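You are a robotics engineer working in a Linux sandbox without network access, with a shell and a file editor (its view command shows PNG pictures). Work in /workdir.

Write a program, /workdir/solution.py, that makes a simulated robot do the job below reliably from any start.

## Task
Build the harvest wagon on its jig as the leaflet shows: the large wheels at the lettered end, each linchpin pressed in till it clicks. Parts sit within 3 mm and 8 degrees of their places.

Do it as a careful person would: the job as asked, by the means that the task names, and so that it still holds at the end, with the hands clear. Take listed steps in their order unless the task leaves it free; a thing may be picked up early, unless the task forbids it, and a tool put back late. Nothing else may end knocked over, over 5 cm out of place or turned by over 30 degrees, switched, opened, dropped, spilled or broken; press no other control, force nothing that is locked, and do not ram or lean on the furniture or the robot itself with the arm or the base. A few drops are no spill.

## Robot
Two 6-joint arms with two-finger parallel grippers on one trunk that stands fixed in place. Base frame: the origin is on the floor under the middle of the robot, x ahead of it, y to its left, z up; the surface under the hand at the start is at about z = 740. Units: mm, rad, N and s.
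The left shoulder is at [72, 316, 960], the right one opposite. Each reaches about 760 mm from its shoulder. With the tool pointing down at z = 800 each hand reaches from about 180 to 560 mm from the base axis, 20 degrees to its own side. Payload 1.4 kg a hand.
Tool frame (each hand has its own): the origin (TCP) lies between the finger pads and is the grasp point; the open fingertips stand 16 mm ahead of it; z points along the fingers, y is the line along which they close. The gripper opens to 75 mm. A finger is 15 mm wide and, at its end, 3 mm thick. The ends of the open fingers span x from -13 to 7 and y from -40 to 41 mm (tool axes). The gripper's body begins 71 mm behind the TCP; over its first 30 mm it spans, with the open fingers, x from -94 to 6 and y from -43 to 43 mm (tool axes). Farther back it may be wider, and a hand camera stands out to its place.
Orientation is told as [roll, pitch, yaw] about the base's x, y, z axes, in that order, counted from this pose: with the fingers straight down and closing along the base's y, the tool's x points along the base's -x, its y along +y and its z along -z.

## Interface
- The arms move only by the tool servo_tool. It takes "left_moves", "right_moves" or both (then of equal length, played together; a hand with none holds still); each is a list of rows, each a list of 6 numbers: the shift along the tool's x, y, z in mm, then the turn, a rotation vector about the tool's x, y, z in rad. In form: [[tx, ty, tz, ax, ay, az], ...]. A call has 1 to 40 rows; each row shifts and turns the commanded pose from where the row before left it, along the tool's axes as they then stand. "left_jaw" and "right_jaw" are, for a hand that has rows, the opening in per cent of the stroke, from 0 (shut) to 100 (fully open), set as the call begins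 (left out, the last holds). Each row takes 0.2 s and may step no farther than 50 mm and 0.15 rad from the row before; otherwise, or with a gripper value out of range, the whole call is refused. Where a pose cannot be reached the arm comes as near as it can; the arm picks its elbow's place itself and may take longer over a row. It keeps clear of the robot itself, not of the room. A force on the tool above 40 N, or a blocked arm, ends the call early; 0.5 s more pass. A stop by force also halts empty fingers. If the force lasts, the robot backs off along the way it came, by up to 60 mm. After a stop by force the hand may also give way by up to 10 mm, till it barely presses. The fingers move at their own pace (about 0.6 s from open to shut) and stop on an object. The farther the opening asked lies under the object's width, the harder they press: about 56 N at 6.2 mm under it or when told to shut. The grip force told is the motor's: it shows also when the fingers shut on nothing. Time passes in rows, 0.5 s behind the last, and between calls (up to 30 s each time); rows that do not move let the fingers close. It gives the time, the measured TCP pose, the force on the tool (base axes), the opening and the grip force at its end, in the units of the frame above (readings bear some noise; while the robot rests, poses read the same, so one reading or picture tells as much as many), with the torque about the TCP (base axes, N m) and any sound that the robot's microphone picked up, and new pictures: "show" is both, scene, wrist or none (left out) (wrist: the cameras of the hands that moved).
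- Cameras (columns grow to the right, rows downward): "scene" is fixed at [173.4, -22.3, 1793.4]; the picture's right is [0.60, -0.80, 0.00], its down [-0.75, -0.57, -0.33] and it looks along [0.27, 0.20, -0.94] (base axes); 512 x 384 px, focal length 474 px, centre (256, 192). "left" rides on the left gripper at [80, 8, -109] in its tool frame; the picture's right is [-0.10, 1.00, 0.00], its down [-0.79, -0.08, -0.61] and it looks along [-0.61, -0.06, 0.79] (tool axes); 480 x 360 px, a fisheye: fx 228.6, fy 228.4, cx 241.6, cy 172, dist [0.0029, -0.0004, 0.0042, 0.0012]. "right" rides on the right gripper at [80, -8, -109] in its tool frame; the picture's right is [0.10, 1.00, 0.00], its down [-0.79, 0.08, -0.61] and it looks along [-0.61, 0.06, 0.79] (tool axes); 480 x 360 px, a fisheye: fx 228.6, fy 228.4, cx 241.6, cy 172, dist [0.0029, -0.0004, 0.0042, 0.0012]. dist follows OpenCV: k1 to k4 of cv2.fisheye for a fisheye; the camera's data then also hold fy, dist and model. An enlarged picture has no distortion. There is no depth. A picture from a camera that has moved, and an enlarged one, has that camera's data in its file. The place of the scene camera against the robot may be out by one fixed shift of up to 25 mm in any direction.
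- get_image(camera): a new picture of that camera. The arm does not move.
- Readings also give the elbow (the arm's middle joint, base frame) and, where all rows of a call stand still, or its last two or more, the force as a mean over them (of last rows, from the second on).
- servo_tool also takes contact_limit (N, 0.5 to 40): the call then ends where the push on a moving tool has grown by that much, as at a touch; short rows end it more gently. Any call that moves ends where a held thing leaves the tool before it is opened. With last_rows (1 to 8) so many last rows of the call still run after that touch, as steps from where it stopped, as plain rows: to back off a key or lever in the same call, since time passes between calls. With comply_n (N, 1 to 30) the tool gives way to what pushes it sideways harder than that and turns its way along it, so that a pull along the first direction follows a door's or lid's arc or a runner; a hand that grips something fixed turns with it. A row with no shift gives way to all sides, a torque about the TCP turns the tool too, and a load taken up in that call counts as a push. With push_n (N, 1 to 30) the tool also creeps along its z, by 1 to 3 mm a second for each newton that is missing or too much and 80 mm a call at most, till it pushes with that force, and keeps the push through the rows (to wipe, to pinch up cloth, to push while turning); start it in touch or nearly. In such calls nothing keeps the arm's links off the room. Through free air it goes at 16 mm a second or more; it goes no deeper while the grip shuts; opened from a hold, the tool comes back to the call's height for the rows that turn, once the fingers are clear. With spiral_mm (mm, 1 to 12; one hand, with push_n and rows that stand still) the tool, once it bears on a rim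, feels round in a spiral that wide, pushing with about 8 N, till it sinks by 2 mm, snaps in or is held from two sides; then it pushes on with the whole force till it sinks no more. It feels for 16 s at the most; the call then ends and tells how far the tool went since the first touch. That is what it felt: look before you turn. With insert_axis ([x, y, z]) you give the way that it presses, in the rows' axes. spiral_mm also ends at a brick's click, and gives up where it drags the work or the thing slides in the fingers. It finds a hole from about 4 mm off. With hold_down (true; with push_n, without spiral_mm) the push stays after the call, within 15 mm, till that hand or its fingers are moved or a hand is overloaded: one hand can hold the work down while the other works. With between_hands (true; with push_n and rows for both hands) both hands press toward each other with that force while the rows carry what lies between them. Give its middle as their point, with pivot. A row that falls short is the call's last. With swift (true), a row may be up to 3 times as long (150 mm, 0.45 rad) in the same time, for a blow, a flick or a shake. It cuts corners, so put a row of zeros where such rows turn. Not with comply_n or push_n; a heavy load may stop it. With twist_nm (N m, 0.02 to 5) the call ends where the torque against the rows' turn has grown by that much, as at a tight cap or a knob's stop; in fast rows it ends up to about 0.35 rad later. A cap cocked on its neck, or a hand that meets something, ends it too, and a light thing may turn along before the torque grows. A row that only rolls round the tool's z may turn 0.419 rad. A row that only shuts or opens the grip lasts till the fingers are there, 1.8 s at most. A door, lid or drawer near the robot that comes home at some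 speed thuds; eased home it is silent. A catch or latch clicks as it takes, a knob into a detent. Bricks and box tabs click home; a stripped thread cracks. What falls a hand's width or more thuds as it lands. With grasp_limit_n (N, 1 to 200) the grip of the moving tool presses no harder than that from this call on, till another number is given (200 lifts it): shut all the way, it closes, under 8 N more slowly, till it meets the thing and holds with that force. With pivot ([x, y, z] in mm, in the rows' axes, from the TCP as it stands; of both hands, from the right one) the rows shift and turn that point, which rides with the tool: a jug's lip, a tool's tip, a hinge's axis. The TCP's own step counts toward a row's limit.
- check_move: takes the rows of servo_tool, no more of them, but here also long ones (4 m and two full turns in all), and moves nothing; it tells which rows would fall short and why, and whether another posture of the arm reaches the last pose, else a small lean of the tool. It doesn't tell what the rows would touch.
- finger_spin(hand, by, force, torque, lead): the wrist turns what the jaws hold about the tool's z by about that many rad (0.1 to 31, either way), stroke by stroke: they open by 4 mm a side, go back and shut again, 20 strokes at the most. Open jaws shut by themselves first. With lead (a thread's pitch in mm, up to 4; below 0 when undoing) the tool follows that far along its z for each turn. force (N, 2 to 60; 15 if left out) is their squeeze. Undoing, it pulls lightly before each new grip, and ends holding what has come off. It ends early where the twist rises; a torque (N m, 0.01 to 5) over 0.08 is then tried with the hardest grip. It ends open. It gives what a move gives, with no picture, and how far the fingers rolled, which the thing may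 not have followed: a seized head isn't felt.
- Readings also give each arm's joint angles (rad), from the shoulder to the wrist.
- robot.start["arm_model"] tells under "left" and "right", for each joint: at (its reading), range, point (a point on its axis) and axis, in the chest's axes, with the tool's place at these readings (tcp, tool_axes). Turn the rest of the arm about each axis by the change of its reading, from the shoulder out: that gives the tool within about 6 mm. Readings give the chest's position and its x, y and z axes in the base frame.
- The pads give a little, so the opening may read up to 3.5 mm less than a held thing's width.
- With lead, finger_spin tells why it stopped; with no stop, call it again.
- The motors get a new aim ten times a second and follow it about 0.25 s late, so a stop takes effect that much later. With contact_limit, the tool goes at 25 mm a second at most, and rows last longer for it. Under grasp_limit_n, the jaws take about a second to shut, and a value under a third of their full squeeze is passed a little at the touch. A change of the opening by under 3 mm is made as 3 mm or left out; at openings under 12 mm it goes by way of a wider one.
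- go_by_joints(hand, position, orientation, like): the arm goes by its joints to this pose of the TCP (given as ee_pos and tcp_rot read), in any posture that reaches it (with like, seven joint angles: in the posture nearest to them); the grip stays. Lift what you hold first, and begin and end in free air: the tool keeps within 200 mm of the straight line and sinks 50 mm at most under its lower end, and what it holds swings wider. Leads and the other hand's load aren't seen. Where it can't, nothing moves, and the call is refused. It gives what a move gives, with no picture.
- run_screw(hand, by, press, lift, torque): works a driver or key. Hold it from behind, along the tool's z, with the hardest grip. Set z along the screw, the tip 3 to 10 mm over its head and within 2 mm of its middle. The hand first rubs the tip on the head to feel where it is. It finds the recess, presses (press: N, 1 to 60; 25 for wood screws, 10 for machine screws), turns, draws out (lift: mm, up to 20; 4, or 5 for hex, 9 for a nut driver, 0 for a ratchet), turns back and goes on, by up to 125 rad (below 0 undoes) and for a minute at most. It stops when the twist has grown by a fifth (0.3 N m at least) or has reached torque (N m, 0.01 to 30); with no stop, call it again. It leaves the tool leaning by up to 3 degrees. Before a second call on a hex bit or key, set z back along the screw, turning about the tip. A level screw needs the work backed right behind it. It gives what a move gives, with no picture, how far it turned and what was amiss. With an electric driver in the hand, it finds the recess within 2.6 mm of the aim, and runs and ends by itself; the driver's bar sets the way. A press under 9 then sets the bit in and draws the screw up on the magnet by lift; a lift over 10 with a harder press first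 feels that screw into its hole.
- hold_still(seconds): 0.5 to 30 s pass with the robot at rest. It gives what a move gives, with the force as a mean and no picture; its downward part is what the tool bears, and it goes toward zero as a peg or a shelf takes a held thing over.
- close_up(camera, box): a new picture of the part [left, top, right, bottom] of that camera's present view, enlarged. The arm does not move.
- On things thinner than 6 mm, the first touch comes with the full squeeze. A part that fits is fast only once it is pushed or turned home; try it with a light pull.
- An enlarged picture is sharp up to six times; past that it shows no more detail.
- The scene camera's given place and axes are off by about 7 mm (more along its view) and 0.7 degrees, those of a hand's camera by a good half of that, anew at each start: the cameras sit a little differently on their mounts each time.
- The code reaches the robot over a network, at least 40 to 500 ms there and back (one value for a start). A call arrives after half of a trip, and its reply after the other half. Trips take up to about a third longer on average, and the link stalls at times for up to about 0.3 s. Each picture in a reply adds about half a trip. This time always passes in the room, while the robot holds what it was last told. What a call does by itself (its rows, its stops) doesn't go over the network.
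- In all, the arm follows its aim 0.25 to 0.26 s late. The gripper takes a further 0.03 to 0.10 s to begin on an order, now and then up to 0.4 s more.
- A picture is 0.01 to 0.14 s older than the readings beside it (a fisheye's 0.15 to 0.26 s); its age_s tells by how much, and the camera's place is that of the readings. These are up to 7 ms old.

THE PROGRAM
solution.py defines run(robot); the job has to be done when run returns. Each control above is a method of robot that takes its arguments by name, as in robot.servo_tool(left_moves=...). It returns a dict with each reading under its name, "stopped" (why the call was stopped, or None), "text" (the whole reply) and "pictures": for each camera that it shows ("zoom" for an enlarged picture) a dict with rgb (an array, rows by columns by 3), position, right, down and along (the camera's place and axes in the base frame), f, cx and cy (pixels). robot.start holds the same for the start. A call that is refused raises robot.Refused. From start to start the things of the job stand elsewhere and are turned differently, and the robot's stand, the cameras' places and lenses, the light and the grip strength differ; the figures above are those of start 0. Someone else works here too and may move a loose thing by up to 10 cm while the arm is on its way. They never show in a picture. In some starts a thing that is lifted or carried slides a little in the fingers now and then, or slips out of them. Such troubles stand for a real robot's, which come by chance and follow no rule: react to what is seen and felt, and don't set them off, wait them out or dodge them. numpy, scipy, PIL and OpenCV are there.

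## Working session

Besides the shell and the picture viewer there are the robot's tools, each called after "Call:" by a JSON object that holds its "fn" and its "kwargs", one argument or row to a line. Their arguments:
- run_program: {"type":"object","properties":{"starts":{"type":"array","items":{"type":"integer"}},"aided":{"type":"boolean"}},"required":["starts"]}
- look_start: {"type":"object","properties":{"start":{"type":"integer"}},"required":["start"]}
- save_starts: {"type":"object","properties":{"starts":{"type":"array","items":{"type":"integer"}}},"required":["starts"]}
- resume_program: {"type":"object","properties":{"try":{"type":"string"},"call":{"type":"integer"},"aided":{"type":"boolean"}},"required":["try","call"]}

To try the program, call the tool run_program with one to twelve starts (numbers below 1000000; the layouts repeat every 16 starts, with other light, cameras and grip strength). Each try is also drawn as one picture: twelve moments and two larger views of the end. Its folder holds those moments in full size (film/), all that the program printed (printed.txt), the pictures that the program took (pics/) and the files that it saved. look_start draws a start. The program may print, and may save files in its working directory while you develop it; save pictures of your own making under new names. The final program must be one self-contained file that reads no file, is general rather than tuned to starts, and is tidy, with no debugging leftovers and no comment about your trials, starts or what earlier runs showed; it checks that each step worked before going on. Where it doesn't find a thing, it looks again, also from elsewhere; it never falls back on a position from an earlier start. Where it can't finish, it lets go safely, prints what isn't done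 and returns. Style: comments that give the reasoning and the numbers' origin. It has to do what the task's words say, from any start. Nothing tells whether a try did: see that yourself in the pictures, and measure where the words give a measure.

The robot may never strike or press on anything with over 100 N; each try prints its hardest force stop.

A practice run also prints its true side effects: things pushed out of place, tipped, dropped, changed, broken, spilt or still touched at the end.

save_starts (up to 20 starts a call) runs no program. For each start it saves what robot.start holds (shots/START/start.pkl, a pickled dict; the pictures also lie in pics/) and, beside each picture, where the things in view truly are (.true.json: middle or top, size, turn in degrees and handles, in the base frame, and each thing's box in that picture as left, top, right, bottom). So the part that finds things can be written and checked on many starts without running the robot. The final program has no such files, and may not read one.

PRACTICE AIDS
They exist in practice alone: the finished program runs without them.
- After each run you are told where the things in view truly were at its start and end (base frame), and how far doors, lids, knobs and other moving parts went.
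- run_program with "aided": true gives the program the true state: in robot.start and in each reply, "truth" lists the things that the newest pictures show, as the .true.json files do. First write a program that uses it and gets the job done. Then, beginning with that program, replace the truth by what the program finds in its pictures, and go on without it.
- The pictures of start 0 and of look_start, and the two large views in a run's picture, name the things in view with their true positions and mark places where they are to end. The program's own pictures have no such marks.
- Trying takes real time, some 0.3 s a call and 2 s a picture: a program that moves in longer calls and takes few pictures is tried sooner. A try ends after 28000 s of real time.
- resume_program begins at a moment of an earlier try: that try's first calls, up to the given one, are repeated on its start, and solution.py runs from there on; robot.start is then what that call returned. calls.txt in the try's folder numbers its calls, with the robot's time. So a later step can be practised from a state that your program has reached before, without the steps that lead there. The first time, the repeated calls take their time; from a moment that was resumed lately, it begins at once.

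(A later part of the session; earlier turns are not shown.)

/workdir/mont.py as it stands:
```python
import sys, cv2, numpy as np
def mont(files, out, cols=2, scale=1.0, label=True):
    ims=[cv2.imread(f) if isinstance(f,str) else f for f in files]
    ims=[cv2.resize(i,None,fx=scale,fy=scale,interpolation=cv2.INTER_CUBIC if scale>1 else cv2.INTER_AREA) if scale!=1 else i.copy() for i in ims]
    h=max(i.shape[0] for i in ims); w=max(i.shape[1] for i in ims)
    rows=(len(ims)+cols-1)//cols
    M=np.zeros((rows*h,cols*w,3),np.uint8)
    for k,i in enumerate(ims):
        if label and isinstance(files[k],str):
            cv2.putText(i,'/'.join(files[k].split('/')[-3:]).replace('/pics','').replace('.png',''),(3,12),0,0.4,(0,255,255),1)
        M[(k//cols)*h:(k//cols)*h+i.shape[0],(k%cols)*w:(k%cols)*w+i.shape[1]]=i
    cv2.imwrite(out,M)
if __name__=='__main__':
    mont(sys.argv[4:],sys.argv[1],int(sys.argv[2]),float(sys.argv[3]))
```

View /workdir/v/a.png

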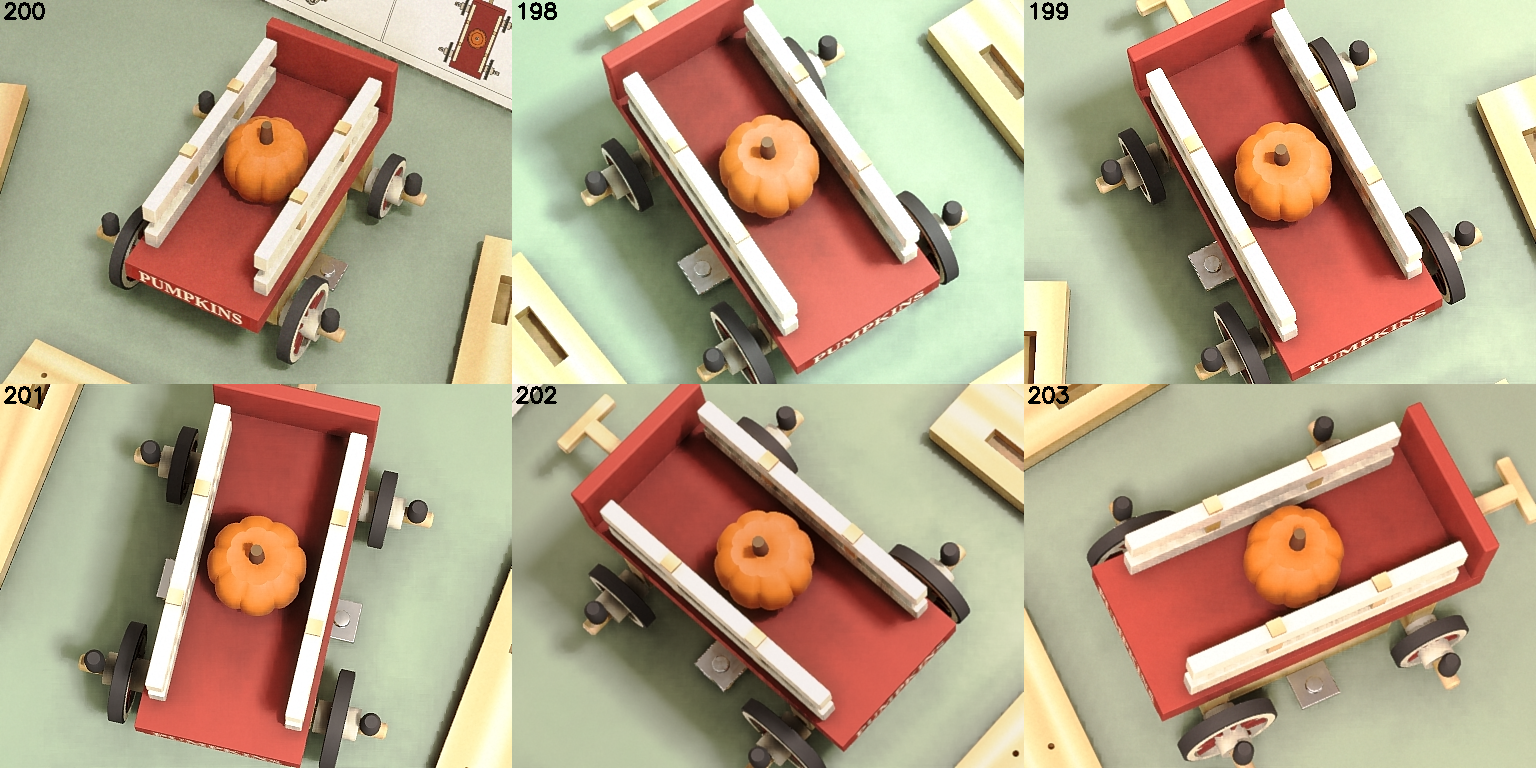

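View /workdir/runs/045_start200/film.png

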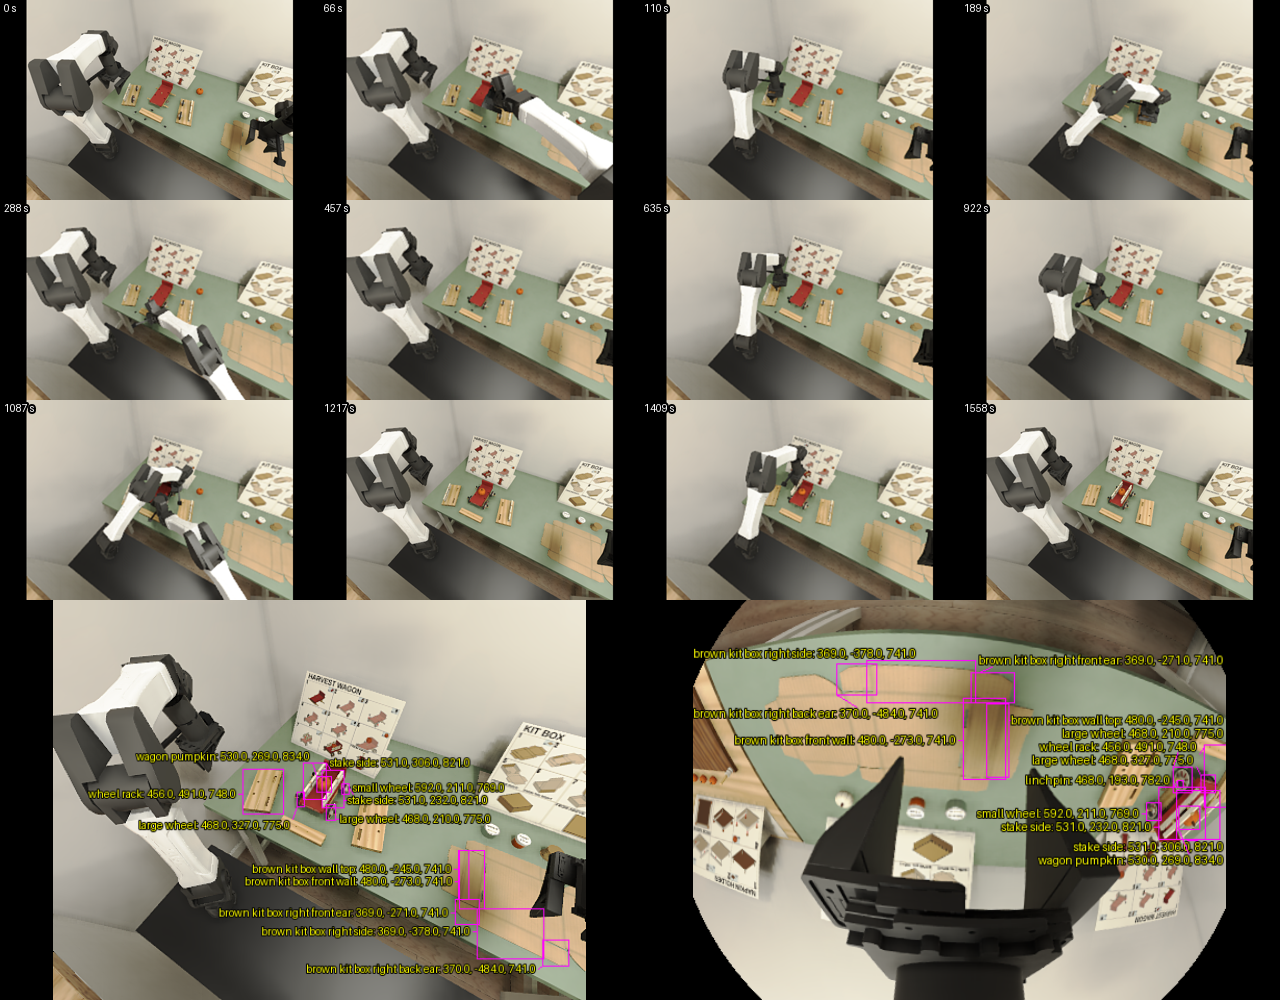

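```bash
cd /workdir; python3 - <<'E'
import glob,cv2
from mont import mont
def files(d): return sorted((f for f in glob.glob(d+'/pics/*.png')),key=lambda f:int(f.split('/')[-1].split('_')[0]))
F=files('runs/045_start200')
L=[f for f in F if 'left' in f.split('/')[-1]]
print([f.split('/')[-1] for f in F[-75:]])
ims=[]
for f in L[-12:]:
    im=cv2.imread(f); cv2.putText(im,f.split('/')[-1],(3,18),0,0.6,(0,255,255),2); ims.append(im)
mont(ims,'v/a.png',4,1)
E
grep -n "stopped\|left the tool" runs/044_start193/calls.txt | head; awk '$2>930 && $2<990' runs/044_start193/calls.txt | cut -c1-120
```

```text
['572_zoom.png', '574_left.png', '575_zoom.png', '578_zoom.png', '583_scene.png', '584_zoom.png', '585_zoom.png', '586_zoom.png', '587_zoom.png', '588_zoom.png', '589_zoom.png', '592_zoom.png', '594_zoom.png', '597_left.png', '598_zoom.png', '600_left.png', '601_zoom.png', '603_left.png', '604_zoom.png', '607_zoom.png', '612_scene.png', '613_zoom.png', '614_zoom.png', '615_zoom.png', '616_zoom.png', '617_zoom.png', '618_zoom.png', '621_zoom.png', '623_zoom.png', '626_left.png', '627_zoom.png', '629_left.png', '630_zoom.png', '632_left.png', '633_zoom.png', '636_zoom.png', '640_zoom.png', '642_zoom.png', '646_zoom.png', '650_left.png', '651_zoom.png', '653_left.png', '654_zoom.png', '656_left.png', '657_zoom.png', '662_right.png', '663_left.png', '664_zoom.png', '665_right.png', '666_zoom.png', '668_left.png', '669_zoom.png', '670_right.png', '671_zoom.png', '673_left.png', '674_zoom.png', '675_right.png', '676_zoom.png', '680_zoom.png', '684_zoom.png', '687_zoom.png', '692_zoom.png', '695_left.png', '696_zoom.png', '699_left.png', '700_zoom.png', '702_left.png', '703_zoom.png', '705_left.png', '706_zoom.png', '709_zoom.png', '711_scene.png', '712_zoom.png', '713_scene.png',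 '714_zoom.png']
455 930.5 s servo_tool
456 932.1 s servo_tool
457 932.2 s close_up
458 936.3 s servo_tool
459 939.0 s servo_tool
460 940.4 s servo_tool
461 945.9 s servo_tool
462 950.0 s servo_tool
463 950.1 s close_up
464 954.9 s servo_tool
465 959.2 s servo_tool
466 959.3 s close_up
467 962.3 s servo_tool
468 965.0 s servo_tool
469 966.4 s servo_tool
470 968.5 s servo_tool
471 969.7 s hold_still
472 972.4 s servo_tool
473 973.6 s servo_tool
474 974.6 s servo_tool
475 974.8 s get_image
476 975.0 s close_up
477 978.5 s go_by_joints
478 984.2 s servo_tool
479 984.4 s get_image
480 984.5 s close_up
481 984.8 s close_up
482 985.0 s close_up
483 985.3 s close_up
484 985.6 s close_up
485 985.8 s close_up
486 986.1 s close_up
```

View /workdir/v/a.png

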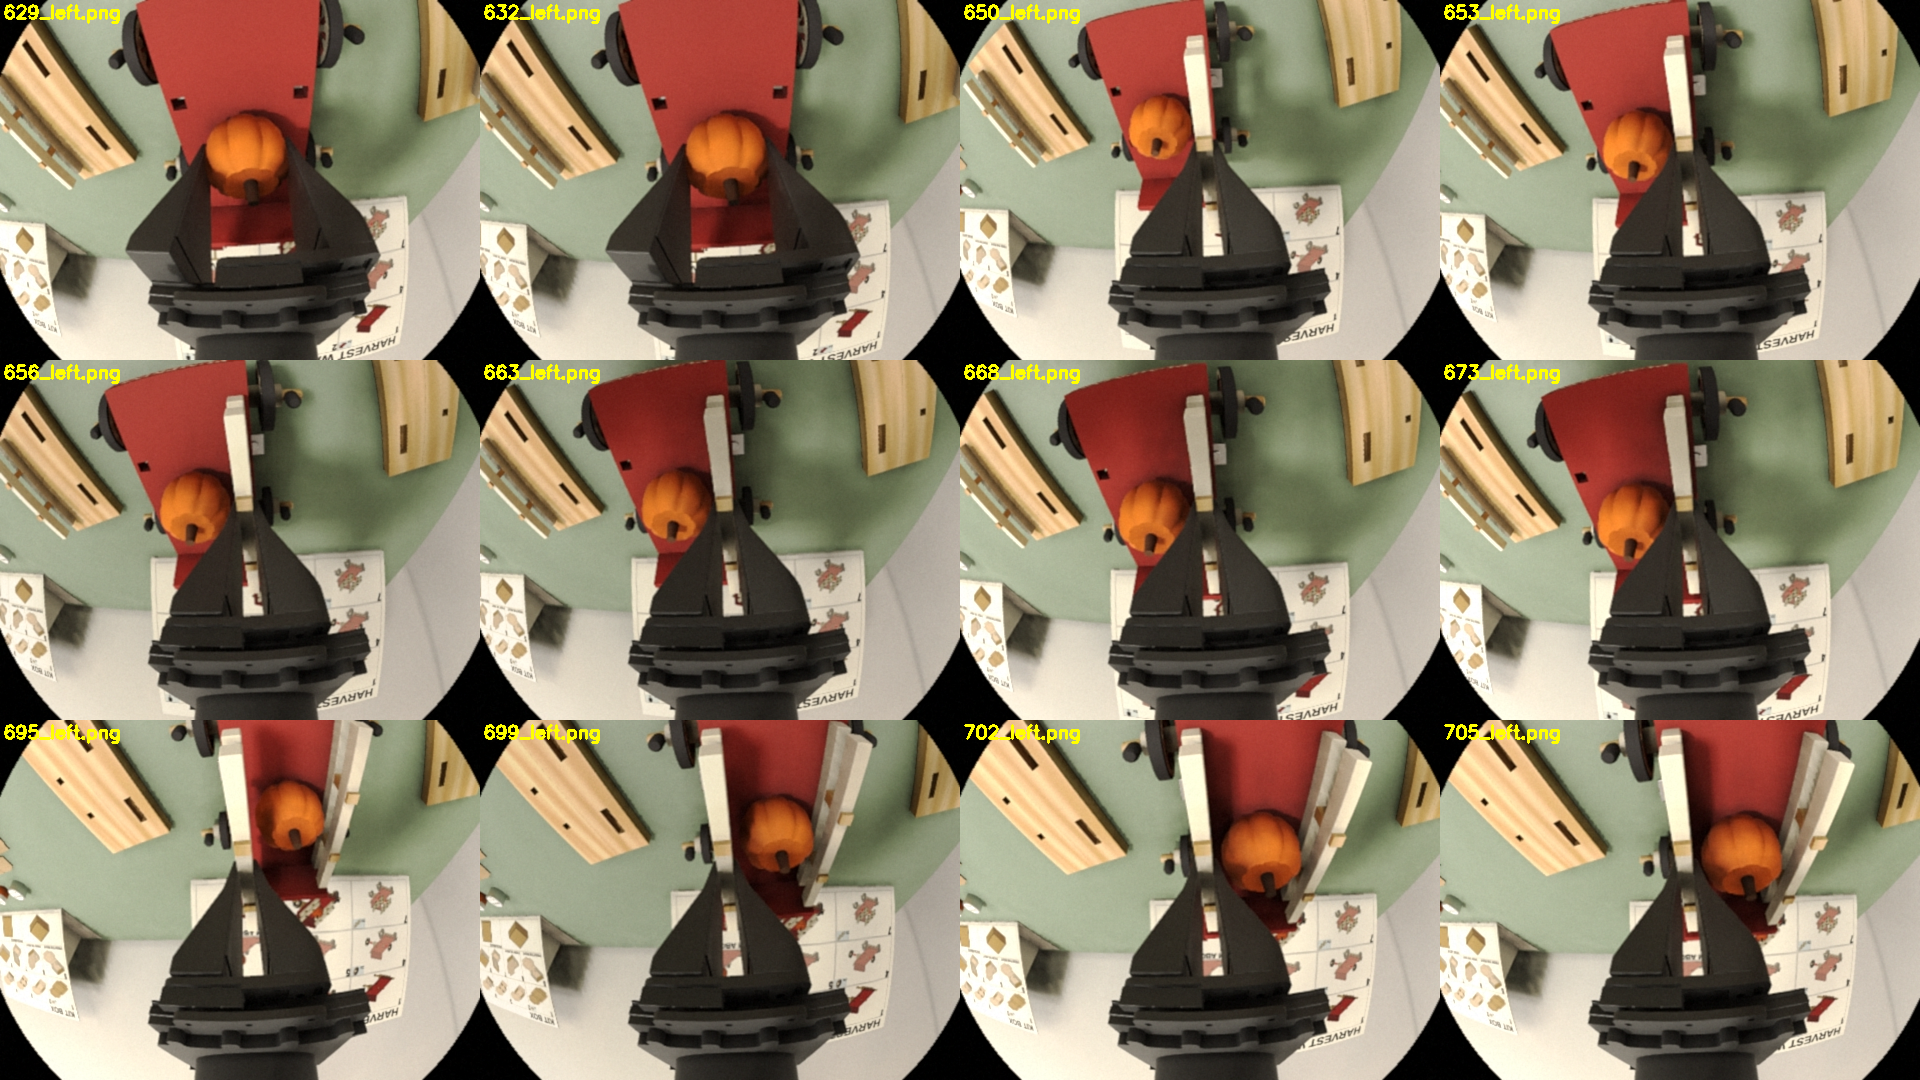

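```bash
cd /workdir; cmp solution.py runs/045_start200/solution.py && cmp solution.py runs/044_start192/solution.py && echo identical; grep -nE "open\(|pickle|imread|imwrite|truth|#D|say\(|snap\(|DEV|TODO|[Ss]tart [0-9]|layout" solution.py; grep -n "print(" solution.py
```

```text
identical
2183:                print(f'{name}: {trouble}')
2236:        print(trouble)
2241:    print('Not done: ' + ', '.join(undone) if undone else 'The wagon is built.')
```

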